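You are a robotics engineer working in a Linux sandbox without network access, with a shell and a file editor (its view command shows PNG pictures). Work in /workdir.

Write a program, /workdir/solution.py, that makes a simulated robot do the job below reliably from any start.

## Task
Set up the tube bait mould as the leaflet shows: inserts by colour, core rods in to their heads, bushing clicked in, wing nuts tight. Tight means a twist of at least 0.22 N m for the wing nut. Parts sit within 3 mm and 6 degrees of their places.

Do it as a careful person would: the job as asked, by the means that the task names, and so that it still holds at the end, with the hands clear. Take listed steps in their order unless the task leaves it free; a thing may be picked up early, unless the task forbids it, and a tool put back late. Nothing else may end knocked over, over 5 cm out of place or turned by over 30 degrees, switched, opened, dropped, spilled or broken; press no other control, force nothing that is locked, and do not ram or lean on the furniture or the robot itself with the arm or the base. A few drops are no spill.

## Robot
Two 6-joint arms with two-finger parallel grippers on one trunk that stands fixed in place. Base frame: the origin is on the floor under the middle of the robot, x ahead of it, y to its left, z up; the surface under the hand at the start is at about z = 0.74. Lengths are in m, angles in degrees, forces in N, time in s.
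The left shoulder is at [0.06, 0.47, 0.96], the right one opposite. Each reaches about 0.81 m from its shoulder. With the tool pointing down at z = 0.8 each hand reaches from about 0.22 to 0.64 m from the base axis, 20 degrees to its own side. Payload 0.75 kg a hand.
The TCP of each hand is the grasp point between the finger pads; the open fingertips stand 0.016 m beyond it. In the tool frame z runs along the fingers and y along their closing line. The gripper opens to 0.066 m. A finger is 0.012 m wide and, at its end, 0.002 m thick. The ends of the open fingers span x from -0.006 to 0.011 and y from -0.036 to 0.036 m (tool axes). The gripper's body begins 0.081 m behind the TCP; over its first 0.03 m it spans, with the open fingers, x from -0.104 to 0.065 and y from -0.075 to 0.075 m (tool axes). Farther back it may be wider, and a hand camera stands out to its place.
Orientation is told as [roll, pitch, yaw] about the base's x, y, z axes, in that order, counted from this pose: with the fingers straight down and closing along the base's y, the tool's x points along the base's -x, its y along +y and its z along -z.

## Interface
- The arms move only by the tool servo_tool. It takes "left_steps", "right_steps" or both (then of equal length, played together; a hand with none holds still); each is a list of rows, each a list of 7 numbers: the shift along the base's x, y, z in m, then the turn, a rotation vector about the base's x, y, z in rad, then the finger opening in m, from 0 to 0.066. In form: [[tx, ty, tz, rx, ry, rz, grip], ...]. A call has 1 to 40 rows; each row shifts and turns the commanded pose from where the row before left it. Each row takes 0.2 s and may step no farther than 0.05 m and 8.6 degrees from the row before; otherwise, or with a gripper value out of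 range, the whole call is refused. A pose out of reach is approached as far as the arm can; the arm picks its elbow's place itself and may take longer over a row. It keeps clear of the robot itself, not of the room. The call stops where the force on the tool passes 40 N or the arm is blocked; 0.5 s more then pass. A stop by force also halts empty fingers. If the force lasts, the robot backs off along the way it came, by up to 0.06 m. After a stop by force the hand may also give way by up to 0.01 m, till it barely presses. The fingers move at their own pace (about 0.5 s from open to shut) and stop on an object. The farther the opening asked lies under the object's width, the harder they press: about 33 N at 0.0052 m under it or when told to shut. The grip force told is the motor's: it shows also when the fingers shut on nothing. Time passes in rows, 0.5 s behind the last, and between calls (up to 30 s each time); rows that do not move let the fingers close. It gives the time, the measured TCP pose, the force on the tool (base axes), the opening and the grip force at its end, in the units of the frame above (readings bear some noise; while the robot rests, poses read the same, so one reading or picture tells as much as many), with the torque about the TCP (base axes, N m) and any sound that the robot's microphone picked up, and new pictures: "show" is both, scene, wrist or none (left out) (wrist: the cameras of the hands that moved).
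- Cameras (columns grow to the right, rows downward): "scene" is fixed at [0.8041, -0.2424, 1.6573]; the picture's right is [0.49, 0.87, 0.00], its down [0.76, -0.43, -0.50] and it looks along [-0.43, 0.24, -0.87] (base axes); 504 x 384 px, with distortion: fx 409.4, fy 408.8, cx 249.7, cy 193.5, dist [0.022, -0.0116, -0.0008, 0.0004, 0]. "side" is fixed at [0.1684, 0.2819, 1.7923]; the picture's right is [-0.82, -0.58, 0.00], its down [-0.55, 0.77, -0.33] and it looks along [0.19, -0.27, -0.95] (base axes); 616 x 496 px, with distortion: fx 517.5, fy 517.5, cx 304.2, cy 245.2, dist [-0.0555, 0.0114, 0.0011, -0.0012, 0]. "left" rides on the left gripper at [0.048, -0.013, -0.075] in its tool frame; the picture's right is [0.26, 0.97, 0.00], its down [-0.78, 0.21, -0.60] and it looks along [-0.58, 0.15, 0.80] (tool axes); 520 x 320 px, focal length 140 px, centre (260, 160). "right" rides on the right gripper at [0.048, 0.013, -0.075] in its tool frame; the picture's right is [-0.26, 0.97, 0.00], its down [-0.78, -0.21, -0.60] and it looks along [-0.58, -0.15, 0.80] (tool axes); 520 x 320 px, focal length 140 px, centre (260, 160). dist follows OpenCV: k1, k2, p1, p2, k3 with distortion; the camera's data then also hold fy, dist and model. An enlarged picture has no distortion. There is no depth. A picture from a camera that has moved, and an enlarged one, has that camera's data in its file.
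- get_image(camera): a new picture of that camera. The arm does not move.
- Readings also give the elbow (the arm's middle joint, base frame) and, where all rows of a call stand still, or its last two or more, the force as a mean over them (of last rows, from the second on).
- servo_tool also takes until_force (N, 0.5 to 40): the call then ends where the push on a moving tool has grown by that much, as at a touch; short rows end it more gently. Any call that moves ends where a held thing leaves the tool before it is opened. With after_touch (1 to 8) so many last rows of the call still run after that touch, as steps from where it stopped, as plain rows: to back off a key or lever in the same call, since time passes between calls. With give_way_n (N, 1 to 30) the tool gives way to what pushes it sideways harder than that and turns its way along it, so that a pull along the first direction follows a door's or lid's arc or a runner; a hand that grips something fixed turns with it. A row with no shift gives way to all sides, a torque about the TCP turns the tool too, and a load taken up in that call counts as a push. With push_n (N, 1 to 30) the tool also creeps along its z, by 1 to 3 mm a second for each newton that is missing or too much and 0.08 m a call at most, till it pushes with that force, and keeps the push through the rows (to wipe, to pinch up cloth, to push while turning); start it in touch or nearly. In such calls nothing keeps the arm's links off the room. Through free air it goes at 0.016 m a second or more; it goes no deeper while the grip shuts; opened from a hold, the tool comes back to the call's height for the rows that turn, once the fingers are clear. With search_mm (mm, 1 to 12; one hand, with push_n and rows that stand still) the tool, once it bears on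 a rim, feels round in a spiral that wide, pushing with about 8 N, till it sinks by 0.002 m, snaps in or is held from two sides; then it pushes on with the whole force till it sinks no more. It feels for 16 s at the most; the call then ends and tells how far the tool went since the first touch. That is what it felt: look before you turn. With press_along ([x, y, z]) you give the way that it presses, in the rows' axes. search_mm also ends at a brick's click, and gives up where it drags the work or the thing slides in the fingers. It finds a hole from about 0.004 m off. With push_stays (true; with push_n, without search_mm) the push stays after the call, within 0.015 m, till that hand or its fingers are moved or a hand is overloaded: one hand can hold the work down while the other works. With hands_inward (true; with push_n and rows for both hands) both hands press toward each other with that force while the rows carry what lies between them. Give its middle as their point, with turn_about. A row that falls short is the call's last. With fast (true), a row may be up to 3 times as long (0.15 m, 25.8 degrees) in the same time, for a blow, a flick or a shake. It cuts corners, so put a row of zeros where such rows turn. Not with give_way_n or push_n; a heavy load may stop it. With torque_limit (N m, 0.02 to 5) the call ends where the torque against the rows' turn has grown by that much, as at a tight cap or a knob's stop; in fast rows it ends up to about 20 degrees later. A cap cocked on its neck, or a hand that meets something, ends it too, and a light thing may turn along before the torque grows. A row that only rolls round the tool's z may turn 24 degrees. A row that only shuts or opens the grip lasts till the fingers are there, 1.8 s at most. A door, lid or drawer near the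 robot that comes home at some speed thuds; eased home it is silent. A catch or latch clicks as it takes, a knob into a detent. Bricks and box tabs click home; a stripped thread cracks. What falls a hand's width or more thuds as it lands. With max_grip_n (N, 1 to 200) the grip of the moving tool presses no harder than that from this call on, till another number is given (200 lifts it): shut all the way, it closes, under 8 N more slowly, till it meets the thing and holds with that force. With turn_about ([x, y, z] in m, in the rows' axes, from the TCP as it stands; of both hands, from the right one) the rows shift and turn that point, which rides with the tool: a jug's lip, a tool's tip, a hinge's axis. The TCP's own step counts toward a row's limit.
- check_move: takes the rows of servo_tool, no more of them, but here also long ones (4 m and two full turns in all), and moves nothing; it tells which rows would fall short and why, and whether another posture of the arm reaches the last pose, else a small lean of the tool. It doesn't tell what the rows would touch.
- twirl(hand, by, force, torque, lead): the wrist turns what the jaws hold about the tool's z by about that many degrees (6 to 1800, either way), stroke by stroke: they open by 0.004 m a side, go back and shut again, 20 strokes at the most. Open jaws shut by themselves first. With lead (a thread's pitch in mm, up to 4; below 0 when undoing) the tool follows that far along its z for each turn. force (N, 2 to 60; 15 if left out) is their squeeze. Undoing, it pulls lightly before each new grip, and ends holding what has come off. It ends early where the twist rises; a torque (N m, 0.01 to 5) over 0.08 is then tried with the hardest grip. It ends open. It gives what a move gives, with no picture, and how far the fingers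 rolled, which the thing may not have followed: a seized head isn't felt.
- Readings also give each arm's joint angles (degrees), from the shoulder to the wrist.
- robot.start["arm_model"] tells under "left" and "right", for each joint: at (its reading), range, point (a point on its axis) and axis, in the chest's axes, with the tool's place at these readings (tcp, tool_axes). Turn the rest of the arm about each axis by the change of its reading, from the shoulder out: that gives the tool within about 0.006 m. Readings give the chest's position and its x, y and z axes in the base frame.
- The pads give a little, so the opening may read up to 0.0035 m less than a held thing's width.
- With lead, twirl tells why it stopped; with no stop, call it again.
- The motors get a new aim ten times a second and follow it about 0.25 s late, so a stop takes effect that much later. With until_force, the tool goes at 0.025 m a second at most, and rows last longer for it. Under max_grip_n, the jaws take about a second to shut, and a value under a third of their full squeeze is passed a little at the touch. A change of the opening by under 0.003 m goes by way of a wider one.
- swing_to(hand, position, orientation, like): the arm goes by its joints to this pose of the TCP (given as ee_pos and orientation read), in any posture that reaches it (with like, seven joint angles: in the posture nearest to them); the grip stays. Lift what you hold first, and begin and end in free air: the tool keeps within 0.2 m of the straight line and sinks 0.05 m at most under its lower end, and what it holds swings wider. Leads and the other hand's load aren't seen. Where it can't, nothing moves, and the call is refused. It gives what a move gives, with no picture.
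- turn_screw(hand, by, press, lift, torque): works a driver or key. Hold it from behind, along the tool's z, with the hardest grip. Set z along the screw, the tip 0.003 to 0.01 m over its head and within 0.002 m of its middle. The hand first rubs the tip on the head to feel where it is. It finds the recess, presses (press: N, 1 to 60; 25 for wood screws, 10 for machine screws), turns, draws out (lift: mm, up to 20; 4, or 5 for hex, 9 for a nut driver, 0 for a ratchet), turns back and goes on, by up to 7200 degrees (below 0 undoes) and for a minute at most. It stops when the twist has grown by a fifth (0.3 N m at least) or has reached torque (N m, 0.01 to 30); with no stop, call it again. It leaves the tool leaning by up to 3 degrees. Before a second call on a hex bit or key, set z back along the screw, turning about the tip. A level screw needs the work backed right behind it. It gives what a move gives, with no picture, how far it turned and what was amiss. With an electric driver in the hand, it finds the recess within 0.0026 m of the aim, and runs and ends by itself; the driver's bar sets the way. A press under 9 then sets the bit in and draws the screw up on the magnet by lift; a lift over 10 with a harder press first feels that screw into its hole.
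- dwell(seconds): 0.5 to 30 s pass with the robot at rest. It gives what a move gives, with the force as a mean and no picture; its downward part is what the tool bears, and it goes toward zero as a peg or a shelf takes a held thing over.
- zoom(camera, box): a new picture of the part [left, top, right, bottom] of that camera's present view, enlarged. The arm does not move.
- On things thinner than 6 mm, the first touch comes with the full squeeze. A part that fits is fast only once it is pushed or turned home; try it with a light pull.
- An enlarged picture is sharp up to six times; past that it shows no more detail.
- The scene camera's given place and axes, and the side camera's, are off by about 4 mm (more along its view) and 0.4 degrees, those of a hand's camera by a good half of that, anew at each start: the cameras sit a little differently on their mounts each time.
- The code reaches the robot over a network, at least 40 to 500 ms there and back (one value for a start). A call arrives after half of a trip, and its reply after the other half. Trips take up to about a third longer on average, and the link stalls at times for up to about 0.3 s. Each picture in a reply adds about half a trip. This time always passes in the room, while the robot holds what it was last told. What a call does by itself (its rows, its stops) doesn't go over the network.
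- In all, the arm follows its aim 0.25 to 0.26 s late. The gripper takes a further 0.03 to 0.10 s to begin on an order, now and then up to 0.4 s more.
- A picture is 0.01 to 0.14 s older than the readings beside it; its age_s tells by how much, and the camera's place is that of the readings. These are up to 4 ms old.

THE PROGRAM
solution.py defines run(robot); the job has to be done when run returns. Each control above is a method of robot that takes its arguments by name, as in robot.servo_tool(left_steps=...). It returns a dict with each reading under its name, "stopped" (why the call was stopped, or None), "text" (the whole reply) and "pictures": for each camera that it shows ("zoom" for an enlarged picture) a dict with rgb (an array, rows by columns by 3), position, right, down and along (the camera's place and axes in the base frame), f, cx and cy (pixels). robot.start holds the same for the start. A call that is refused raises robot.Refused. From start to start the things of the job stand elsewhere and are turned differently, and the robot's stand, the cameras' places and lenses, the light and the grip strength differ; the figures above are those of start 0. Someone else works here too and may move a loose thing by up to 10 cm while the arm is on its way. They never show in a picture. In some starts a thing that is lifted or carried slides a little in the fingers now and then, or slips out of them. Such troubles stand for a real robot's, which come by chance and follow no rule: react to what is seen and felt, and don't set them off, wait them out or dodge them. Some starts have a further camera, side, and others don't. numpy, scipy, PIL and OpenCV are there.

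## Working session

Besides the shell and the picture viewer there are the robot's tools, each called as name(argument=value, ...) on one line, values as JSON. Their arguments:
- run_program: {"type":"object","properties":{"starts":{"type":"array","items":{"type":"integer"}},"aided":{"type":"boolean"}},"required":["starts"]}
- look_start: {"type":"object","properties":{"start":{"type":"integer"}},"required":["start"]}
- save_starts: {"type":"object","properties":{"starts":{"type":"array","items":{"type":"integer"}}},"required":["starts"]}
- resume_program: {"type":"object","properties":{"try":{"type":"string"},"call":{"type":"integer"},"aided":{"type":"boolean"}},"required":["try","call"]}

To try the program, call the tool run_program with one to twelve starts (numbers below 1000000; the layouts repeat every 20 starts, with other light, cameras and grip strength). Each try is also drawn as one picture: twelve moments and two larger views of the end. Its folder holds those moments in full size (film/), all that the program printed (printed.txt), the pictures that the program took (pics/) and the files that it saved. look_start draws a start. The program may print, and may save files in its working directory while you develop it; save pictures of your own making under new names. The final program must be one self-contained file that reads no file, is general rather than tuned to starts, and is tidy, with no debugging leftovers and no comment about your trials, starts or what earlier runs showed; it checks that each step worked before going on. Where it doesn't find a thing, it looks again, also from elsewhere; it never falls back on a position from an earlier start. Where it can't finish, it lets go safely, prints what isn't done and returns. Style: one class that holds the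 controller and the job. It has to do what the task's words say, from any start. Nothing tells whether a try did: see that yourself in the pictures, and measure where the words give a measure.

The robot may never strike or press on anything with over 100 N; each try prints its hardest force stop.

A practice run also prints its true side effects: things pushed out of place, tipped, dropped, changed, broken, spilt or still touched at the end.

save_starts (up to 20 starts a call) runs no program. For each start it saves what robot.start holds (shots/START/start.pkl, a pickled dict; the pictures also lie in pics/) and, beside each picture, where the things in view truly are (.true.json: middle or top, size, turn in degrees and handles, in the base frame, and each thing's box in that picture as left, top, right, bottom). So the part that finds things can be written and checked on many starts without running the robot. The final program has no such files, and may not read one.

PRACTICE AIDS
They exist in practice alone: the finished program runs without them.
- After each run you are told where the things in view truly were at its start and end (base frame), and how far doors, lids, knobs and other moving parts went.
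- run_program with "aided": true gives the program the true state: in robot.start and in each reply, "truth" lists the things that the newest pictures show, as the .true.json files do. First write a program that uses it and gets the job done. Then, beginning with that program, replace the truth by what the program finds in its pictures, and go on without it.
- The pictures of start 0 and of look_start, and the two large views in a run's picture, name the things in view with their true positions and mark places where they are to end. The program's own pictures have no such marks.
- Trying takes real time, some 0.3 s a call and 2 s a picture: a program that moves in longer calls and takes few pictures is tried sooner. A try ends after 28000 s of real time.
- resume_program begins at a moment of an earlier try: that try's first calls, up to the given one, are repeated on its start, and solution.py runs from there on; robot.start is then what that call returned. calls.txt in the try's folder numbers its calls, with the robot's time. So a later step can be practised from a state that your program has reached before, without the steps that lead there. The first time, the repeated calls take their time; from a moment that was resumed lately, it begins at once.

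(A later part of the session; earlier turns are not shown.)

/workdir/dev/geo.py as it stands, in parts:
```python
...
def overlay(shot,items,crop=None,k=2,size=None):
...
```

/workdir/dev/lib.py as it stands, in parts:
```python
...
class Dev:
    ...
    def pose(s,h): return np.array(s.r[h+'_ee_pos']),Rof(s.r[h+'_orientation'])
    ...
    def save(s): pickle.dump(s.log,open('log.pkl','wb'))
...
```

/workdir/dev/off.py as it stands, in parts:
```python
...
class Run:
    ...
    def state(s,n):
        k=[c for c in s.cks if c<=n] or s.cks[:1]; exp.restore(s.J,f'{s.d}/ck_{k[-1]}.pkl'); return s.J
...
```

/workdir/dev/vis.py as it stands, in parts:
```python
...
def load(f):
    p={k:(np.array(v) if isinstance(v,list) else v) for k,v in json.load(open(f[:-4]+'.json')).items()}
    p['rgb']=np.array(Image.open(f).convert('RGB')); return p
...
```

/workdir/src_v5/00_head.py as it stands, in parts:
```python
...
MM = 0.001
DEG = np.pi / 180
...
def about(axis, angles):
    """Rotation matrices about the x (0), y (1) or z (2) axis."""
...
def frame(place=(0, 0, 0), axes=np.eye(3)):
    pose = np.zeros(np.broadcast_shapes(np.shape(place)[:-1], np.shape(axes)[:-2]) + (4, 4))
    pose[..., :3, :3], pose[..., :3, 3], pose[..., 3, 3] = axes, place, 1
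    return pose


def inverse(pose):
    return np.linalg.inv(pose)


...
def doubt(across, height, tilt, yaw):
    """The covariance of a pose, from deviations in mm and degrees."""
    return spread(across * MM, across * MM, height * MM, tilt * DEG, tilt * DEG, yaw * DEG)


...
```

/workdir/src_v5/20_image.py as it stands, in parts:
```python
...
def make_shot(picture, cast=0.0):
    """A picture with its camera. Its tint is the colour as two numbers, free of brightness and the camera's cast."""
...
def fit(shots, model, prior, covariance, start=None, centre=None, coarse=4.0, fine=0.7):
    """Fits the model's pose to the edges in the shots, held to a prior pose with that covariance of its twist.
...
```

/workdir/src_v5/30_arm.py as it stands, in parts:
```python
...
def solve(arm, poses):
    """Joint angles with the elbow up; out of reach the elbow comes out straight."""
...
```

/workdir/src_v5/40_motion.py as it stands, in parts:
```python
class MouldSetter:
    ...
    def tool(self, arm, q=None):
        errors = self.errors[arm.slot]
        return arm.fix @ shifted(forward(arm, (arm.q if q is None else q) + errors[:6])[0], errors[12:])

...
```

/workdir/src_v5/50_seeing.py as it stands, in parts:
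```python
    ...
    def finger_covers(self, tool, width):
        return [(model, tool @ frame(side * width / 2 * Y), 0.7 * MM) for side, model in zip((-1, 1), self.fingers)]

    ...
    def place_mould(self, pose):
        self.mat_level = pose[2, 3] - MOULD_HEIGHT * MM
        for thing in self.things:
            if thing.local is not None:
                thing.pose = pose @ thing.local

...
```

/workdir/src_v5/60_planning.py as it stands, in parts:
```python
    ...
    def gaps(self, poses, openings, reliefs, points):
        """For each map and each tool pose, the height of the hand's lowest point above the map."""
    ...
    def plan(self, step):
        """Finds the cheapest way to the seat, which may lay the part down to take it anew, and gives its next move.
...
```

View /workdir/runs/038_start182/film.png

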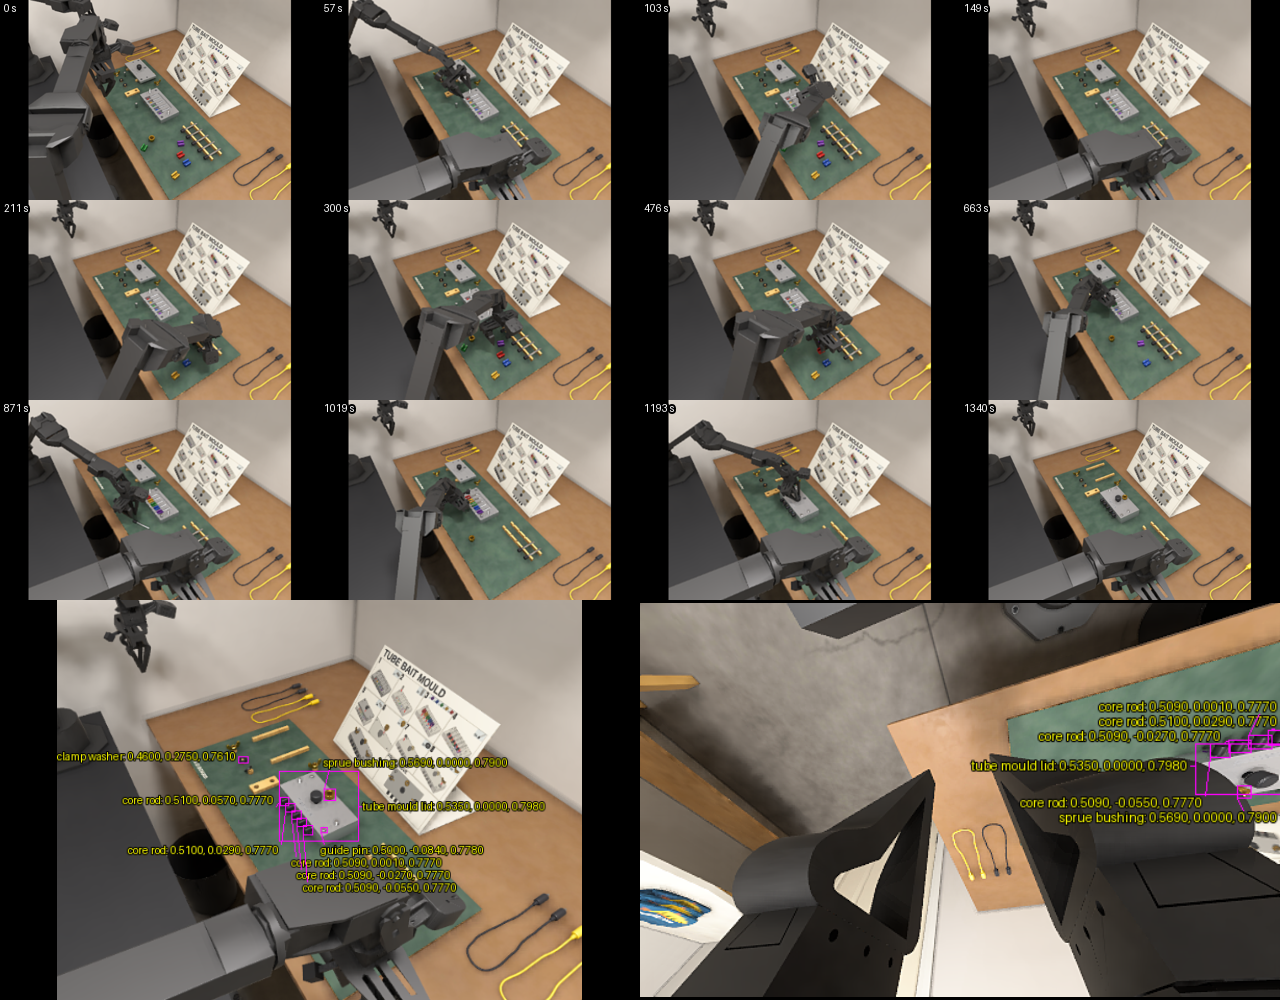

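```bash
cd /workdir; ls runs/038_start182/pics | tail -12; tail -40 runs/038_start182/calls.txt | cut -c1-220; cat dev/pics.py; cat dev/exp.py; cat dev/stub.py; cat dev/off.py
```

```text
901_zoom.json
901_zoom.png
902_zoom.json
902_zoom.png
904_zoom.json
904_zoom.png
905_zoom.json
905_zoom.png
907_zoom.json
907_zoom.png
915_zoom.json
915_zoom.png
824 1274.8 s servo_tool
825 1276.0 s servo_tool
826 1277.3 s servo_tool
827 1279.1 s servo_tool
828 1281.1 s servo_tool
829 1281.2 s zoom
830 1281.3 s zoom
831 1287.5 s servo_tool
832 1287.6 s zoom
833 1287.7 s zoom
834 1295.2 s servo_tool
835 1295.3 s zoom
836 1296.7 s servo_tool
837 1298.0 s servo_tool
838 1299.4 s servo_tool
839 1300.2 s servo_tool
840 1300.9 s servo_tool
841 1302.1 s servo_tool
842 1303.3 s servo_tool
843 1304.6 s servo_tool
844 1306.1 s servo_tool
845 1306.1 s zoom
846 1306.2 s zoom
847 1312.7 s servo_tool
848 1312.7 s zoom
849 1312.8 s zoom
850 1316.3 s servo_tool
851 1316.3 s zoom
852 1317.7 s servo_tool
853 1318.9 s servo_tool
854 1319.6 s servo_tool
855 1321.1 s servo_tool
856 1322.3 s servo_tool
857 1323.8 s servo_tool
858 1323.9 s zoom
859 1329.7 s servo_tool
860 1331.0 s servo_tool
861 1332.8 s servo_tool
862 1338.6 s servo_tool
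863 1339.7 s servo_tool
"""pics.py run first last [cols scale]: montage of the zoom pictures of these calls."""
import sys,glob,os,json
from PIL import Image,ImageDraw
d='/workdir/runs/'+sys.argv[1]; a,b=int(sys.argv[2]),int(sys.argv[3]); cols=int(sys.argv[4]) if len(sys.argv)>4 else 4; sc=float(sys.argv[5]) if len(sys.argv)>5 else .6
C=[l.split() for l in open(d+'/calls.txt')]; z=[int(c[0]) for c in C if c[3]=='zoom']
P=sorted(glob.glob(d+'/pics/*zoom.png'),key=lambda f:int(os.path.basename(f).split('_')[0])); assert len(P)==len(z),(len(P),len(z))
S=[(n,f) for n,f in zip(z,P) if a<=n<=b]; w,h=int(520*sc),int(320*sc)
W=Image.new('RGB',(w*cols,h*((len(S)+cols-1)//cols)))
for k,(n,f) in enumerate(S):
    j=json.load(open(f[:-3]+'json')); i=Image.open(f).convert('RGB').resize((w,h),Image.LANCZOS)
    ImageDraw.Draw(i).text((3,3),f"{n} {[round(v*1000) for v in j['position']]}",fill=(255,255,0)); W.paste(i,(k%cols*w,k//cols*h))
W.save('/workdir/v/a.png')
print(' '.join(f"{c[0]}{c[3][:2]}" if c[3]!='servo_tool' else f"{float(c[1])-float(p[1]):.1f}s" for p,c in zip(C,C[1:]) if a<=int(c[0])<=b))
"""Runs the program with logging, overlays and checkpoints."""
from harness import *
import core
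def instrument(J,R):
    p=R.p; truth={}; os.makedirs('o',exist_ok=True)
    def pic(tag,shots,model,pose):
        try: Image.fromarray(np.hstack([overlay(s,[(model,pose)],crop=200,dot=12) for s in shots])).save(f'o/{R.n:04d}_{tag}.jpg',quality=88)
        except Exception as e: p('pic failed',e)
    def wrap(name,after=None,before=None):
        f=getattr(J,name)
        def g(*a,**k):
            b=before(*a,**k) if before else None
            r=f(*a,**k)
            if after: after(r,b,*a,**k)
            return r
        setattr(J,name,g)
    shots=[]; last={}
    def looked(r,b,*a,**k): shots.append(r); del shots[:-4]; last['look']=r
    wrap('look',looked); mine=[]
    def looked_at(r,b,*a,**k): mine.append(r); del mine[:-2]
    wrap('look_at',looked_at)
    for nm in('match','agree','fit'):
        def mk(nm,f):
            def g(*a,**k):
                r=f(*a,**k); last[nm]=r; last.setdefault(nm+'s',[]).append(r); del last[nm+'s'][:-40]; return r
            return g
        setattr(core,nm,mk(nm,getattr(core,nm)))
    def short(k): return k.name.split()[-1]
    def desc(T): return f'cam {np.arcsin(-T[2,0])/DEG:.0f} yaw {heading(-T[:3,0])/DEG:.0f} tilt {np.arcsin(T[2,1])/DEG:.0f}'
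    def ex0(t): last['agrees']=[]; return t.pose.copy(),t.score
    def ex(r,b,t):
        A=last['agrees']; best=min(A,key=lambda f:abs(f.score-t.score))
        p('examine',short(t.kind),r,f'{b[1]:.2f}>{A[0].score:.2f}>{t.score:.2f} n{len(A)}',mm(middle_of(t)),'moved',mm(middle_of(t)-carry(b[0],t.kind.shape.middle)),'z',t.pose[:3,2].round(2),'tint',np.round(t.tint,2))
        pic('ex_'+short(t.kind),mine,t.kind.shape,t.pose if r else best.pose)
    wrap('examine',ex,ex0)
    def sm(r,b,arm,c):
        f=last['match']
        if r is None or r.surprise>2.5*MM or f.score<.6: p('   mould',arm.name,None if r is None else mm(r.surprise),f'{f.score:.2f}',f.count,mm(J.mould.pose[:3,3]),round(heading(J.mould.pose[:3,0])/DEG,2))
        if r is None: Image.fromarray(overlay(last['look'],[(J.landmark.kind.shape,J.mould.pose)],k=1,dot=8)).save(f'o/{R.n:04d}_mould.jpg')
    wrap('see_mould',sm)
    wrap('calibrate',lambda r,b,arm:p('calibrated',arm.name,r,(J.errors[arm.slot][:6]/DEG).round(1),mm(J.mould.pose[:3,3])))
    def sl0(arm): last['fits']=[]; return arm.load.held.copy()
    def sl(r,b,arm):
        p('   load',[round(f.score,2) for f in last['fits']],tw(difference(arm.load.held,b)),'w',mm(arm.width)); pic('load_'+short(arm.load.kind),mine[-1:],arm.load.kind.shape,arm.load.pose)
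    wrap('see_load',sl,sl0)
    def pk0(t,m): p('PICK',short(t.kind),m.arm.name,mm(middle_of(t)),desc(t.pose@m.hold))
    wrap('pick',None,pk0)
    def st(r,b,arm,pose,tol,tries=3):
        if last.get('match') is not last.get('shown') and not arm.load and last['match'].count<400: last['shown']=f=last['match']; p('   match',f'{f.score:.2f}',tw(f.twist))
        if norm(r)>tol*1.5: p('   settle left',mm(difference(pose,J.tool(arm))[:3]),'calls',R.n-b)
    wrap('settle',st,lambda *a:R.n)
    wrap('lay_down',None,lambda arm,place:p('LAY',arm.name,mm(place[:3,3]),desc(place@inverse(arm.load.held))))
    wrap('seat',None,lambda arm,s,t:p('SEAT',arm.name,desc(J.mould.pose@s.seat@t@inverse(arm.load.held))))
    sink=J.sink
    def sink2(arm,goal):
        f=J.follow; o=[mm(J.tool(arm)[:3,3]-goal[:3,3]).tolist()]
        def f2(a,poses,free=True): f(a,poses,free); o.append((len(poses),*mm(J.tool(arm)[:3,3]-goal[:3,3]).tolist()))
        J.follow=f2
        try: return sink(arm,goal)
        finally: J.follow=f; p('   sink',*o)
    J.sink=sink2
    wrap('press_home',lambda r,b,s:p('   pressed',J.sounds),lambda s:p('PRESS',short(s.kind)))
    wrap('misfit',lambda r,b,s:p('   misfit',tw(r)))
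    def sw(r,b,arm,s): p('   wings',round(heading(s.thing.pose[:3,0])/DEG%180),mm(carry(inverse(J.mould.pose),s.thing.pose[:3,3])),round(max(f.score for f in last['fits'][-12:]),2)); pic('wings',shots[-1:],s.kind.shape,s.thing.pose)
    wrap('see_wings',sw)
    wrap('roll',lambda r,b,arm,start,angles,**k:p('   roll',round(angles[-1]/DEG),round(r[0]/DEG),'q6',round(arm.q[5]/DEG),'tq',round(J.twist(arm),2),(r[1] or'')[:40]) if angles[-1]>0 else None)
    wrap('approach',lambda r,b,arm,pose,*a,**k:p('   approach count',last['match'].count,'calls',R.n-b) if R.n-b>2 or last['match'].count<80 else None,lambda *a,**k:R.n)
    wrap('comes_up',lambda r,b,arm,pull:p('   pull',mm(pull),r,'w',mm(arm.width)) if not r or pull<.007 else None)
    wrap('recover',None,lambda:p('RECOVER'))
    wrap('overlook',lambda r,b,c,f,s:p('overlook',r[0].name,r[1].sum(),'of',len(c),'cpu',round(time.process_time())))
    wrap('review',lambda r,b,S:p('REVIEW',[int(s.done) for s in S],[round(f.score,2) for f in last['fits'][-len(S):]],[float(mm(norm(f.twist[:3]))) for f in last['fits'][-len(S):]]))
    def save():
        for k in J.kinds.values(): k.shape.templates.clear()
        for a in J.arms: a.view.maps={}
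        pickle.dump({k:v for k,v in vars(J).items() if k!='robot' and not callable(v)},open(f'ck_{R.n}.pkl','wb')); p('CHECKPOINT',R.last['clock'],'cpu',round(time.process_time()),time.strftime('%H:%M:%S'))
    wrap('take_stock',lambda r,b:(p('mat',mm(J.mat).tolist()),save()))
    wrap('advance',lambda r,b,s:(p('DONE',J.steps.index(s) if 0 else [x is s for x in J.steps].index(True),short(s.kind)),save()) if s.done else None)
    core.print=lambda *a:(p('PRINT',*a),print(*a))
def restore(J,f):
    d=pickle.load(open(f,'rb')); K=J.kinds
    for k in('kinds','fingers','hand','rough_hand'): d.pop(k)
    fresh=J.steps; vars(J).update(d)
    for t in J.things+J.steps: t.kind=K[t.kind.name]
    for s,n in zip(J.steps,fresh):
        for k,v in vars(n).items(): vars(s).setdefault(k,v)
def run(robot):
    cfg=json.load(open('/workdir/dev/cfg.json')); n0=0; ck=None
    if robot.start['clock']>0: ck=cfg[str(start_number())]; n0=int(ck.rsplit('_',1)[1][:-4])
    R=Proxy(robot,n0)
    if ck:
        R.start=pickle.load(open(os.path.dirname(ck)+'/start.pkl','rb'))
    pickle.dump(R.start,open('start.pkl','wb'))
    J=MouldSetter(R)
    if ck:
        restore(J,ck); J.take(robot.start)
        for a in J.arms:
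            if np.abs(a.aim-a.q).max()>4*DEG: a.astray,a.parked=True,False; a.grip=min(FULL_OPEN,a.width); J.relax(a)
        if 'lost' in cfg: t=J.steps[cfg['lost'][0]].thing; t.pose=frame(cfg['lost'][1]); t.sure=False
    instrument(J,R)
    if ck:
        for nm in('get_bearings','take_stock'):
            def mk(nm,f): setattr(J,nm,lambda:setattr(J,nm,f))
            mk(nm,getattr(J,nm))
    skip=cfg.get('skip',{}).get(str(start_number()),[]); complete,review=J.complete,J.review
    def complete2(steps):
        for s in steps:
            if s.kind.name in skip: continue
            try: complete([s])
            except LookupError as e:
                R.p('GAVE UP STEP',repr(e),traceback.format_exc() if type(e) is not LookupError else '')
                if not cfg.get('go_on'): raise
                J.insist(J.stand_down,patience=4); s.done=True
    def review2(steps):
        steps=[s for s in steps if s.done and s.thing.local is not None]
        if steps: review(steps)
    J.complete,J.review=complete2,review2
    if cfg.get('nut_test'): J.set_up=lambda:nut_test(J,R,cfg['nut_test'])
    try: J.run()
    except BaseException: R.p(traceback.format_exc()); raise
    R.p('END',R.last['clock'],'cpu',round(time.process_time()),time.strftime('%H:%M:%S'))

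def nut_test(J,R,N):
    J.insist(J.get_bearings,patience=4); J.insist(J.take_stock,patience=4); rng=np.random.default_rng(start_number())
    step=J.steps[17]; seat=J.seat; K=step.kind
    def drop(arm,*a):
        places,prices=J.layings(K); P=places[rng.integers(len(places))][:3,3]
        T=frame(np.r_[P[:2],J.mat_level+.05],tool_axes(rng.uniform(-1,1)+(-.7 if arm.name=='left' else .7),rng.uniform(35,55)*DEG))
        R.p('DROP',mm(T[:3,3])); J.travel(arm,T); t=J.lose(arm); J.set_grip(arm,.06); J.withdraw(arm); dropped.append(1)
    J.seat=drop
    for i in range(N):
        dropped=[]
        try: J.insist(lambda:J.advance(step),lambda:dropped)
        except LookupError as e: R.p('GAVE UP',e); break
    J.seat=seat; J.tighten=lambda s:None; sink=J.sink; n=[0]
    def sink2(arm,goal):
        n[0]+=1
        if n[0]==1: R.p('OFFSET'); J.glide(arm,shifted(goal,np.array([0.004,0,0.004]))); J.glide(arm,shifted(goal,np.array([0.004,0,0.0]))); pose=J.mould.pose; J.mould.pose=shifted(pose,.004*X); fix.append(pose)
        else: return sink(arm,goal)
        return 0
    fix=[]; J.sink=sink2; recover=J.recover
    def rec():
        if fix: J.mould.pose=fix.pop()
        recover()
    J.recover=rec
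    J.complete(J.steps[16:])
import sys
sys.path.insert(0,'/workdir/dev')
from exp import run
"""Offline access to a run: state at the nearest checkpoint and shots at any call."""
from harness import *
import exp
class Run:
    def __init__(s,d):
        s.d=d if d.startswith('/') else '/workdir/runs/'+d; s.L=load_calls(s.d); s.cks=sorted(int(f.rsplit('_',1)[1][:-4]) for f in glob.glob(s.d+'/ck_*.pkl'))
        s.pics=sorted(glob.glob(s.d+'/pics/*zoom.png'),key=lambda f:int(os.path.basename(f).split('_')[0])); s.z=[n for n,c in enumerate(s.L) if c[0]=='zoom']
        s.J=MouldSetter(Record(start=s.L[0][2]))
    def state(s,n):
        k=[c for c in s.cks if c<=n] or s.cks[:1]; exp.restore(s.J,f'{s.d}/ck_{k[-1]}.pkl'); return s.J
    def shot(s,n,subject=None):
        J=s.J; c=s.L[n]; assert c[0]=='zoom',c[0]; m=n
        while 'left_ee_pos' not in s.L[m][2]: m-=1
        J.take(s.L[m][2]); arm=J.arms[HANDS.index(c[1]['camera'])]; arm.fix=frame()
        sh=make_shot(dict(c[2]['pictures']['zoom'],rgb=np.array(Image.open(s.pics[s.z.index(n)]).convert('RGB'))))
        arm.q=solve(arm,sh.pose@inverse(arm.camera)); s.arm=arm
        return J.aim_shot(arm,sh,subject)
```

```bash
cd /workdir; python dev/pics.py 038_start182 845 863 3 0.8
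```

```text
845zo 846zo 6.5s 848zo 849zo 3.5s 851zo 1.4s 1.2s 0.7s 1.5s 1.2s 1.5s 858zo 5.8s 1.3s 1.8s 5.8s 1.1s
```

View /workdir/v/a.png

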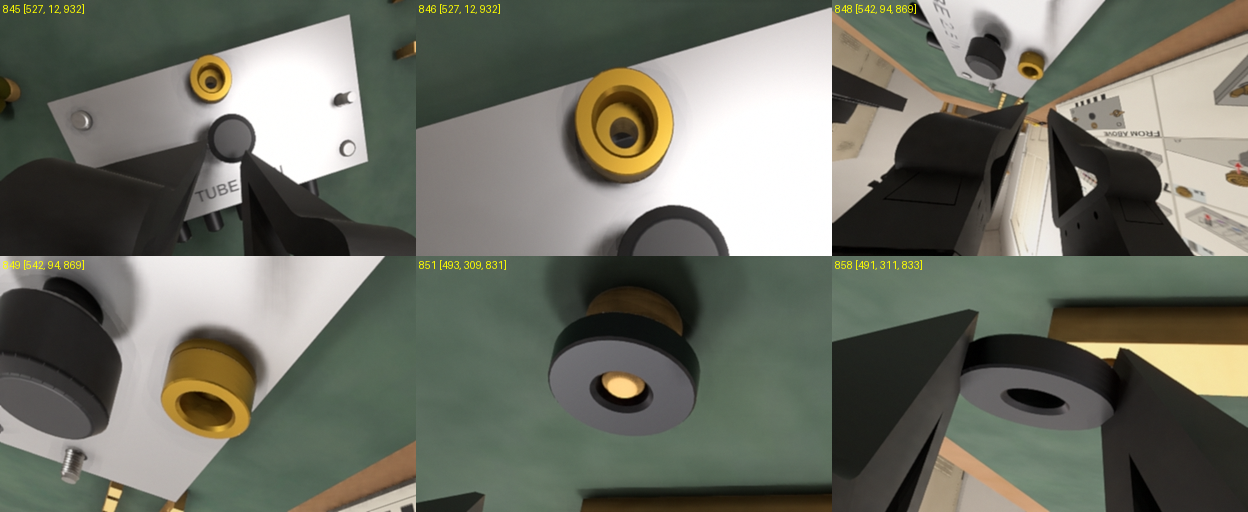

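```bash
cd /workdir; cat dev/t51.py; ls -d runs/*start142 runs/*start2 runs/*start1[0246]2 2>/dev/null; ls runs/*start142 | head -40; cat dev/harness.py | head -60; cat runs/038_start182/pics/915_zoom.json
```

```text
from off import *
R=Run('037_start166'); J=R.state(360); s=J.steps[3]; t=s.thing; K=t.kind; J.mishaps=int(sys.argv[1])
t.pose=frame(np.array([508.1,25.5,781.9])*MM,turn(np.array([40.21,-12.65,7.33])*DEG)@J.mould.pose[:3,:3])
def go():
    try:
        m=J.plan(s); T=t.pose@m.hold; return f'{m.arm.name} w{mm(m.width)} lean {np.arccos(-T[2,2])/DEG:.0f} tilt {np.arcsin(T[2,1])/DEG:.0f}'
    except RuntimeError as e: return str(e)
t0=time.time(); print(go(),time.time()-t0)
for r in [(15,0,0),(25,0,0),(45,0,0),(60,0,0),(90,0,0),(-30,0,0),(0,15,0),(0,30,0),(0,-30,0),(0,45,0),(0,90,0),(180,0,0),(20,20,0),(30,-25,10),(135,0,0),(10,10,30),(0,25,90)]:
    A=turn(np.array(r)*DEG); z=(A@K.shape.corners.T)[2]
    out=[]
    for sink in (4,9):
        t.pose=J.mould.pose@frame((POCKET_X*MM,.028,-z.min()-sink*MM),A); out.append(go())
    print(r,out)
runs/013_start2
runs/030_start2
runs/034_start142
runs/034_start142
calls.pkl
calls.txt
ck_1121.pkl
ck_1250.pkl
ck_278.pkl
ck_310.pkl
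ck_340.pkl
ck_390.pkl
ck_443.pkl
ck_494.pkl
ck_526.pkl
ck_556.pkl
ck_609.pkl
ck_661.pkl
ck_692.pkl
ck_723.pkl
ck_754.pkl
ck_802.pkl
ck_873.pkl
ck_925.pkl
ck_956.pkl
film.png
log.txt
o
printed.txt
solution.py
start.pkl
"""Development wrapper: logs every call, keeps checkpoints, replays logs offline."""
from core import *
import json
class Proxy:
    def __init__(s,robot,n0=0):
        s.robot=robot; s.start=robot.start; s.Refused=getattr(robot,'Refused',RuntimeError); s.n=n0
        s.f=open('calls.pkl','wb'); pickle.dump(('start',{},robot.start),s.f); s.out=open('log.txt','w'); s.last=robot.start
    def p(s,*a): print(f'[{s.n}]',*a,file=s.out,flush=True)
    def __getattr__(s,name):
        def f(**kw):
            r=getattr(s.robot,name)(**kw); s.n+=1
            pickle.dump((name,kw,{**r,'pictures':{c:{k:v for k,v in q.items() if k!='rgb'} for c,q in r.get('pictures',{}).items()}},s.n),s.f); s.f.flush()
            if 'left_ee_pos' in r: s.last=r
            t=[l for l in r['text'].split('\n') if l and not l.startswith(('clock','left_','right_','chest','left joints','right joints'))]
            if name!='zoom' and (r['stopped'] or t): s.p('   ',name,'stopped:',r['stopped'],'|',' / '.join(t)[:400])
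            return r
        return f
def true_things(start):
    out={}
    for f in glob.glob(f'/workdir/shots/{start%20}/pics/*.true.json'):
        for t in json.load(open(f))['things']: out[(t['name'],tuple(t['centre']))]=t
    return list(out.values())
def start_number(): return int(os.getcwd().rsplit('start',1)[1].split('_')[0])
def true_mould(start):
    rods=sorted(t['centre'] for t in true_things(start) if t['name']=='core rod')
    w=sorted(t['centre'] for t in true_things(start) if 'washer' in t['name'])
    return frame([w[0][0]+.075,min(a[1] for a in w)-.225,.777])
def load_calls(d):
    f=open(d+'/calls.pkl','rb'); L=[]
    while True:
        try: L.append(pickle.load(f))
        except EOFError: return L
def load_shot(d,n,L=None):
    L=L or load_calls(d); c=L[n]; cam,p=list(c[2]['pictures'].items())[0]
    if 'rgb' not in p: p=dict(p,rgb=np.array(Image.open(sorted(glob.glob(d+'/pics/*zoom.png'))[sum(x[0]=='zoom' for x in L[:n])]).convert('RGB')))
    return make_shot(p),c[1].get('camera',cam)
def rectify(shot,origin,u,v,ur,vr,res=0.0001,grid_mm=5,gain=1):
    us=np.arange(*ur,res*1000); vs=np.arange(*vr,res*1000)
    P=origin+(us[None,:,None]*u+vs[:,None,None]*v)*MM
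    im=np.clip(sample(shot.rgb,pixels(shot,P)).astype(float)*gain,0,255).astype(np.uint8).copy()
    for a in np.arange(np.ceil(ur[0]/grid_mm)*grid_mm,ur[1],grid_mm):
        k=int(round((a-ur[0])/res/1000)); im[::5,min(k,im.shape[1]-1)]=(255,255,0); cv2.putText(im,'%d'%a,(k,10),0,.35,(255,255,0))
    for a in np.arange(np.ceil(vr[0]/grid_mm)*grid_mm,vr[1],grid_mm):
        k=int(round((a-vr[0])/res/1000)); im[min(k,im.shape[0]-1),::5]=(255,255,0); cv2.putText(im,'%d'%a,(0,k),0,.35,(255,255,0))
    return im
{"position": [0.4909, 0.3114, 0.8329], "right": [0.9341, -0.3168, -0.1646], "down": [0.0583, -0.3195, 0.9458], "along": [-0.3522, -0.8931, -0.2799], "f": 838.8, "cx": 274.9, "cy": 264.6, "age_s": 0.107}
```

```bash
cd /workdir; cat src/20_image.py
```

```text
# ---------------------------------------------------------------- edges in pictures

def make_shot(picture, cast=0.0):
    """A picture with its camera. Its tint is the colour as two numbers, free of brightness and the camera's cast."""
    axes = Rotation.from_matrix(np.array([picture[k] for k in ("right", "down", "along")]).T).as_matrix()
    rgb = np.ascontiguousarray(picture["rgb"])
    image = cv2.GaussianBlur(rgb.astype(np.float32), (0, 0), 0.7) + 30
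    tint = np.log(image) @ np.float32([[0.82, 0], [-0.41, 0.71], [-0.41, -0.71]]) - np.float32(cast)
    return Record(rgb=rgb, image=image, tint=tint, size=np.array(rgb.shape[1::-1]), covers=[], maps={},
                  f=picture["f"], centre=np.array([picture["cx"], picture["cy"]]),
                  pose=frame(picture["position"], axes))


def pixels(shot, points):
    local = carry(inverse(shot.pose), points)
    return local[..., :2] / np.maximum(local[..., 2:], 1e-3) * shot.f + shot.centre


def sample(image, uv):
    grid = (uv - 0.5).astype(np.float32).reshape(len(uv), -1, 2)
    values = cv2.remap(image, grid, None, cv2.INTER_LINEAR, borderMode=cv2.BORDER_REPLICATE)
    return values.reshape(*uv.shape[:-1], -1)


def in_view(shot, points):
    """Which points are inside the picture and not behind one of the shot's covers."""
    uv, eye = pixels(shot, points), shot.pose[:3, 3]
    seen = (uv > 3).all(1) & (uv < shot.size - 3).all(1) & ((points - eye) @ shot.pose[:3, 2] > 0.02)
    for model, pose, margin in shot.covers:
        way, middle = points - eye, carry(pose, model.middle) - eye
        along = np.clip(way @ middle / (way * way).sum(1), 0, 1)
        near = seen & (np.linalg.norm(middle - along[:, None] * way, axis=1) < model.radius + margin)
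        if near.any():
            back = inverse(pose)
            seen[near] = ~hidden(model, carry(back, points[near]), carry(back, eye), margin)
    return seen


def visible_edges(shot, model, pose, covered=True):
    """The model's edge samples that the shot should show, in the model's frame."""
    edges = seen_edges(model, carry(inverse(pose), shot.pose[:3, 3]))
    return edges[in_view(shot, carry(pose, edges[:, :3]))] if covered else edges


def project_edges(shot, edges, poses):
    """Camera-frame points, pixels and picture normals of edge samples, for one or many poses."""
    relative = inverse(shot.pose) @ poses
    axes = relative[..., :3, :3].swapaxes(-1, -2)
    points, directions = edges[..., :3] @ axes + relative[..., None, :3, 3], edges[..., 3:] @ axes
    depth = np.maximum(points[..., 2:], 1e-3)
    along = unit(directions[..., :2] - points[..., :2] * directions[..., 2:] / depth)
    return points, points[..., :2] / depth * shot.f + shot.centre, along[..., ::-1] * (-1, 1)


def tints(shot, points):
    return sample(shot.tint, pixels(shot, points))


def edge_candidates(shot, uv, normals, reach):
    """Offsets along each normal at which the picture has an edge, and how distinct each is (0 to 1)."""
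    steps, sideways = np.arange(-reach - 2, reach + 3.0), normals[:, ::-1] * (1, -1)
    grid = (uv[:, None, None] + steps[None, :, None, None] * normals[:, None, None]
            + np.array([-1.5, 0, 1.5])[None, None, :, None] * sideways[:, None, None])
    profile = sample(shot.image, grid).mean(2)
    slope = np.linalg.norm(profile[:, 2:] - profile[:, :-2], axis=2) / 2
    before, here, after = slope[:, :-2], slope[:, 1:-1], slope[:, 2:]
    contrast = np.where((here >= before) & (here > after), here, 0) / profile[:, 2:-2].mean(2)
    fraction = np.clip(0.5 * (before - after) / np.minimum(before - 2 * here + after, -1e-9), -0.5, 0.5)
    rows, best = np.arange(len(uv))[:, None], np.argsort(-contrast, 1)[:, :4]
    contrast = contrast[rows, best] ** 2
    return steps[2:-2][best] + fraction[rows, best], contrast / (contrast + 0.04 ** 2)


def edge_maps(shot, step):
    """For eight directions and every step pixels, how near an edge of that direction is (0 to 255)."""
    if not shot.maps:
        logarithm = np.log(shot.image)
        gx, gy = (cv2.Sobel(logarithm, -1, *order, scale=1 / 8) for order in ((1, 0), (0, 1)))
        xx, yy, xy = (gx * gx).sum(2), (gy * gy).sum(2), (gx * gy).sum(2)
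        strength, direction = (xx + yy) / (xx + yy + 0.05 ** 2), 0.5 * np.arctan2(2 * xy, xx - yy)
        shot.maps[0] = [(255 * strength * np.exp(-8 * np.sin(direction - k * np.pi / 8) ** 2)).astype(np.uint8)
                        for k in range(8)]
    if step not in shot.maps:
        disc = cv2.getStructuringElement(cv2.MORPH_ELLIPSE, (2 * step + 1,) * 2)
        maps = np.array([cv2.GaussianBlur(cv2.dilate(layer, disc), (0, 0), step * 0.7)[step // 2::step, step // 2::step]
                         for layer in shot.maps[0]])
        shot.maps[step] = np.maximum(maps - 0.5 * np.roll(maps, 4, 0), 0).astype(np.uint8)
    return shot.maps[step]


def template(model, direction):
    """A fixed number of the edge samples that show from about this direction."""
    if direction not in model.templates:
        edges = seen_edges(model, model.middle + 0.2 * unit(np.array(direction)))
        count = 64 if model.radius < 0.06 else 160
        model.templates[direction] = edges[np.linspace(0, len(edges) - 1, count).astype(int)]
    return model.templates[direction]


def sweep(shots, model, poses, offsets, slack):
    """How well the model's edges lie on those of the shots, for each pose and each shift of it (0 to 1)."""
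    centre, scores = carry(poses[0], model.middle), np.zeros((len(poses), len(offsets)), np.float32)
    for shot in shots:
        eyes = unit((inverse(poses) @ shot.pose[:, 3])[:, :3] - model.middle)
        edges = np.array([template(model, tuple(eye)) for eye in np.round(eyes * 5).astype(int).tolist()])
        _, uv, normals = project_edges(shot, edges, poses)
        layer = np.round(np.arctan2(normals[..., 1], normals[..., 0]) / np.pi * 8).astype(int) % 8
        step = max(1, round(slack * shot.f / norm(centre - shot.pose[:3, 3])))
        shifts = np.round((pixels(shot, centre + offsets) - pixels(shot, centre)) / step).clip(-90, 90).astype(int)
        low, size = shifts.min(0), np.ptp(shifts, axis=0) + 1
        maps = np.pad(edge_maps(shot, step), ((0, 0), (size[1],) * 2, (size[0],) * 2))
        windows = sliding_window_view(maps, size[::-1], (1, 2))
        u, v = np.moveaxis(np.clip(uv // step + low + size, 0, np.array(windows.shape[2:0:-1]) - 1).astype(int), -1, 0)
        for k in range(0, len(poses), 50):
            sums = windows[layer[k:k + 50], v[k:k + 50], u[k:k + 50]].sum(1, dtype=np.uint16)
            scores[k:k + 50] += sums[:, shifts[:, 1] - low[1], shifts[:, 0] - low[0]] / (255 * edges.shape[1])
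    return scores / len(shots)


def guesses(shots, model, poses, offsets, slack, count, apart=0.0, least=None):
    """The best few poses of a sweep: differently turned, or at least so far apart."""
    scores, best = sweep(shots, model, poses, offsets, slack), []
    least = 0.8 * scores.max() if least is None else least
    for _ in range(count):
        pose, offset = np.unravel_index(scores.argmax(), scores.shape)
        if scores[pose, offset] <= least:
            break
        best.append(shifted(poses[pose], offsets[offset]))
        if apart:
            scores[:, np.linalg.norm(offsets - offsets[offset], axis=1) < apart] = 0
        else:
            scores[(poses[:, :3, :3] * poses[pose, :3, :3]).sum((1, 2)) > 1 + 2 * np.cos(20 * DEG)] = 0
    return best


def fit(shots, model, prior, covariance, start=None, centre=None, coarse=4.0, fine=0.7):
    """Fits the model's pose to the edges in the shots, held to a prior pose with that covariance of its twist.

    Edges are sought first coarse and at last fine pixels away. The score is the share of them that was found.
    """
    centre = prior[:3, 3] if centre is None else centre
    stiffness = np.linalg.inv(covariance + 1e-12 * np.eye(6))
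    twist = np.zeros(6)
    if start is not None:
        twist[3:] = turn_vector(start[:3, :3] @ prior[:3, :3].T)
        twist[:3] = start[:3, 3] - twisted(prior, twist, centre)[:3, 3]
    result = Record(pose=prior, twist=np.zeros(6), score=0.0, count=0, information=np.zeros((6, 6)))
    edges = None
    widths = [*np.geomspace(max(coarse, fine), fine, int(3 * np.log(max(coarse / fine, 1))) + 2), fine]
    for stage, width in enumerate(widths):
        pose, rows = twisted(prior, twist, centre), []
        if stage % 3 == 0:
            edges = [visible_edges(shot, model, pose) for shot in shots]
        for shot, seen in zip(shots, edges):
            if len(seen):
                points, uv, normals = project_edges(shot, seen, pose)
                pull = np.c_[normals, -(normals * points[:, :2]).sum(1) / points[:, 2]] * shot.f / points[:, 2:]
                pull = pull @ shot.pose[:3, :3].T
                lever = np.cross(carry(pose, seen[:, :3]) - centre - twist[:3], pull)
                noise = np.hypot(0.9, 0.35 * MM * shot.f / points[:, 2])
                candidates = edge_candidates(shot, uv, normals, int(2.5 * width + 2))
                rows.append((np.hstack([pull, lever]), noise, *candidates))
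        if sum(len(row[0]) for row in rows) < 12:
            return result
        jacobian, noise, offsets, weights = (np.concatenate(column) for column in zip(*rows))
        step = np.zeros(6)
        for _ in range(4):
            share = weights * np.exp(-0.5 * ((offsets - (jacobian @ step)[:, None]) / width) ** 2)
            share /= share.sum(1)[:, None] + 0.15
            weight = 1 / (noise ** 2 + width ** 2)
            information = jacobian.T @ (jacobian * (share.sum(1) * weight)[:, None])
            step = np.linalg.solve(information + stiffness,
                                   jacobian.T @ ((share * offsets).sum(1) * weight) - stiffness @ twist)
        twist = np.r_[twist[:3] + step[:3], turn_vector(turn(step[3:]) @ turn(twist[3:]))]
    return Record(pose=twisted(prior, twist, centre), twist=twist, score=float(share.sum() / max(len(share), 45)),
                  count=len(share), information=information)


def scale_of(shot, pose):
    """Pixels for each metre at that pose."""
    return shot.f / norm(pose[:3, 3] - shot.pose[:3, 3])


def unless_beaten(expected, others):
    """The expected fit, unless another one is clearly better."""
    return max([expected] + [found for found in others if found.score > expected.score + 0.1],
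               key=lambda found: found.score)


def match(shot, model, prior, covariance, centre=None):
    """A fit that also starts from the best places of a sweep, if the covariance lets the model be far off."""
    middle = carry(prior, model.middle)
    across, yaw = (3 * np.sqrt(v) for v in (max(covariance[0, 0], covariance[1, 1]), covariance[5, 5]))
    slack = max(0.8 * MM, (across + min(yaw, 0.3) * model.radius) / 14)
    coarse = max(4.0, 1.2 * slack * scale_of(shot, prior))
    best = fit([shot], model, prior, covariance, prior, centre, coarse)
    if across * scale_of(shot, prior) > 10:
        steps, turns = (np.arange(-int(n), int(n) + 1) for n in (across / slack, yaw * model.radius / slack / 1.5))
        poses = np.array([twisted(prior, np.r_[0, 0, 0, k * 1.5 * slack / model.radius * Z], middle) for k in turns])
        starts = guesses([shot], model, poses, lattice(steps, steps, [0]) * slack, slack, 2, 3 * slack)
        best = unless_beaten(best, [fit([shot], model, prior, covariance, start, centre, coarse) for start in starts])
    return best


def agree(shots, model, prior, covariance):
    """A fit to several shots that may disagree a little; each shot scores it after a small fit of its own."""
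    scale = scale_of(shots[0], prior)
    found = fit(shots, model, prior, covariance, centre=carry(prior, model.middle),
                coarse=min(14.0, (1.5 * MM + 0.03 * model.radius) * scale), fine=max(1.0, 0.4 * MM * scale))
    singles = [fit([shot], model, found.pose, doubt(0.6, 0.6, 0.6, 0.6)) for shot in shots]
    found.score = float(np.mean([single.score for single in singles]))
    return found


def tint_of(shot, model, pose):
    """The colour of a small part."""
    points = model.middle + 0.75 * (seen_edges(model, carry(inverse(pose), shot.pose[:3, 3]))[:, :3] - model.middle)
    return np.median(tints(shot, carry(pose, points)), 0)


def openness(shot, model, pose, raised):
    """The share of a band round a small part's outline that shows mat and table, or what it is raised on."""
    outline = pixels(shot, carry(pose, model.corners))[:, None] + 4 * MM * scale_of(shot, pose) * spins(12)[:, :2, 0]
    outline = cv2.convexHull(outline.reshape(-1, 2).astype(np.int32))
    band = shot.tint[cv2.polylines(np.zeros(shot.size[::-1], np.uint8), [outline], True, 1, 3) > 0]
    if not len(band):
        return 0.0
    grounds = [MAT_TINT, np.median(band, 0) if raised else TABLE_TINT]
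    return np.mean((np.linalg.norm(band[:, None] - grounds, axis=2) < (0.085, 0.12)).any(1))
```

```bash
cd /workdir/dev; cat > t52.py <<'E'
from off import *
R=Run('034_start142'); J=R.state(925)
print([int(s.done) for s in J.steps])
J.errors[:]=0
arm=J.arms[0]; arm.fix=frame()
def shot(n):
    j=json.load(open(f'/workdir/runs/038_start182/pics/{n}_zoom.json')); return make_shot(dict(j,rgb=np.array(Image.open(f'/workdir/runs/038_start182/pics/{n}_zoom.png').convert('RGB'))))
K=J.kinds['washer']; step=[s for s in J.steps if s.kind.name=='washer'][0]
sh=shot(915); tool=sh.pose@inverse(arm.camera); arm.q=solve(arm,tool); arm.width=.0227
print('tool',mm(tool[:3,3]),'lean',np.arccos(-tool[2,2])/DEG,'tilt',np.arcsin(tool[2,1])/DEG,'cam',np.arcsin(-tool[2,0])/DEG)
sh.covers=J.finger_covers(tool,arm.width)
best=None
for a in range(-90,90,6):
  for dx in(-6,0,6):
   for dz in (8,14,20):
    P=tool@frame(np.array([dx,0,dz])*MM,about(1,a*DEG)@about(0,np.pi))
    f=fit([sh],K.shape,P,doubt(3,3,8,8),coarse=14)
    if best is None or f.score>best.score: best=f
held=inverse(tool)@best.pose
print(best.score,mm(held[:3,3]),held[:3,2].round(2),'world z',best.pose[:3,2].round(2))
Image.fromarray(overlay(sh,[(K.shape,best.pose)],k=2,dot=12)).save('/workdir/v/a.png')
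t=step.thing; t.pose=best.pose; t.held=held; t.width=.0239; t.tries=0; t.local=None; arm.load=t
J.place_mould(frame((.535,0,.777)))
eff=J.efforts
def e2(poses,*a):
    r=eff(poses,*a); T=poses[...,-1,:,:].reshape(-1,4,4); print('  min',r[0,...,-1].min().round(1),'lean',(np.arccos(-T[:,2,2]).min()/DEG).round(),'gap',mm(J.gaps(T,.03,a[1],a[2])[0].max())); return r
J.efforts=e2
try: m=J.plan(step); print('ok',m.place is None)
except RuntimeError as e: print(e)
E
python t52.py
```

```text
[1, 1, 1, 1, 1, 1, 1, 1, 1, 1, 1, 1, 1, 1, 1, 0, 0, 0]
tool [459.1 233.2 802.1] lean 37.80860646172394 tilt -0.4365359716908528 cam 37.805172896361896
0.7281761329939552 [-0.8 -2.  10.1] [-0.63 -0.02 -0.77] world z [-0.02 -0.02  1.  ]
  min inf lean 39.0 gap -0.8
  min inf lean 39.0 gap -8.4
  min inf lean 39.0 gap -8.4
  min inf lean 39.0 gap -8.4
  min inf lean 39.0 gap -8.4
  min inf lean 39.0 gap -8.4
  min inf lean 39.0 gap -8.4
  min inf lean 39.0 gap -8.4
the seat is out of reach
```

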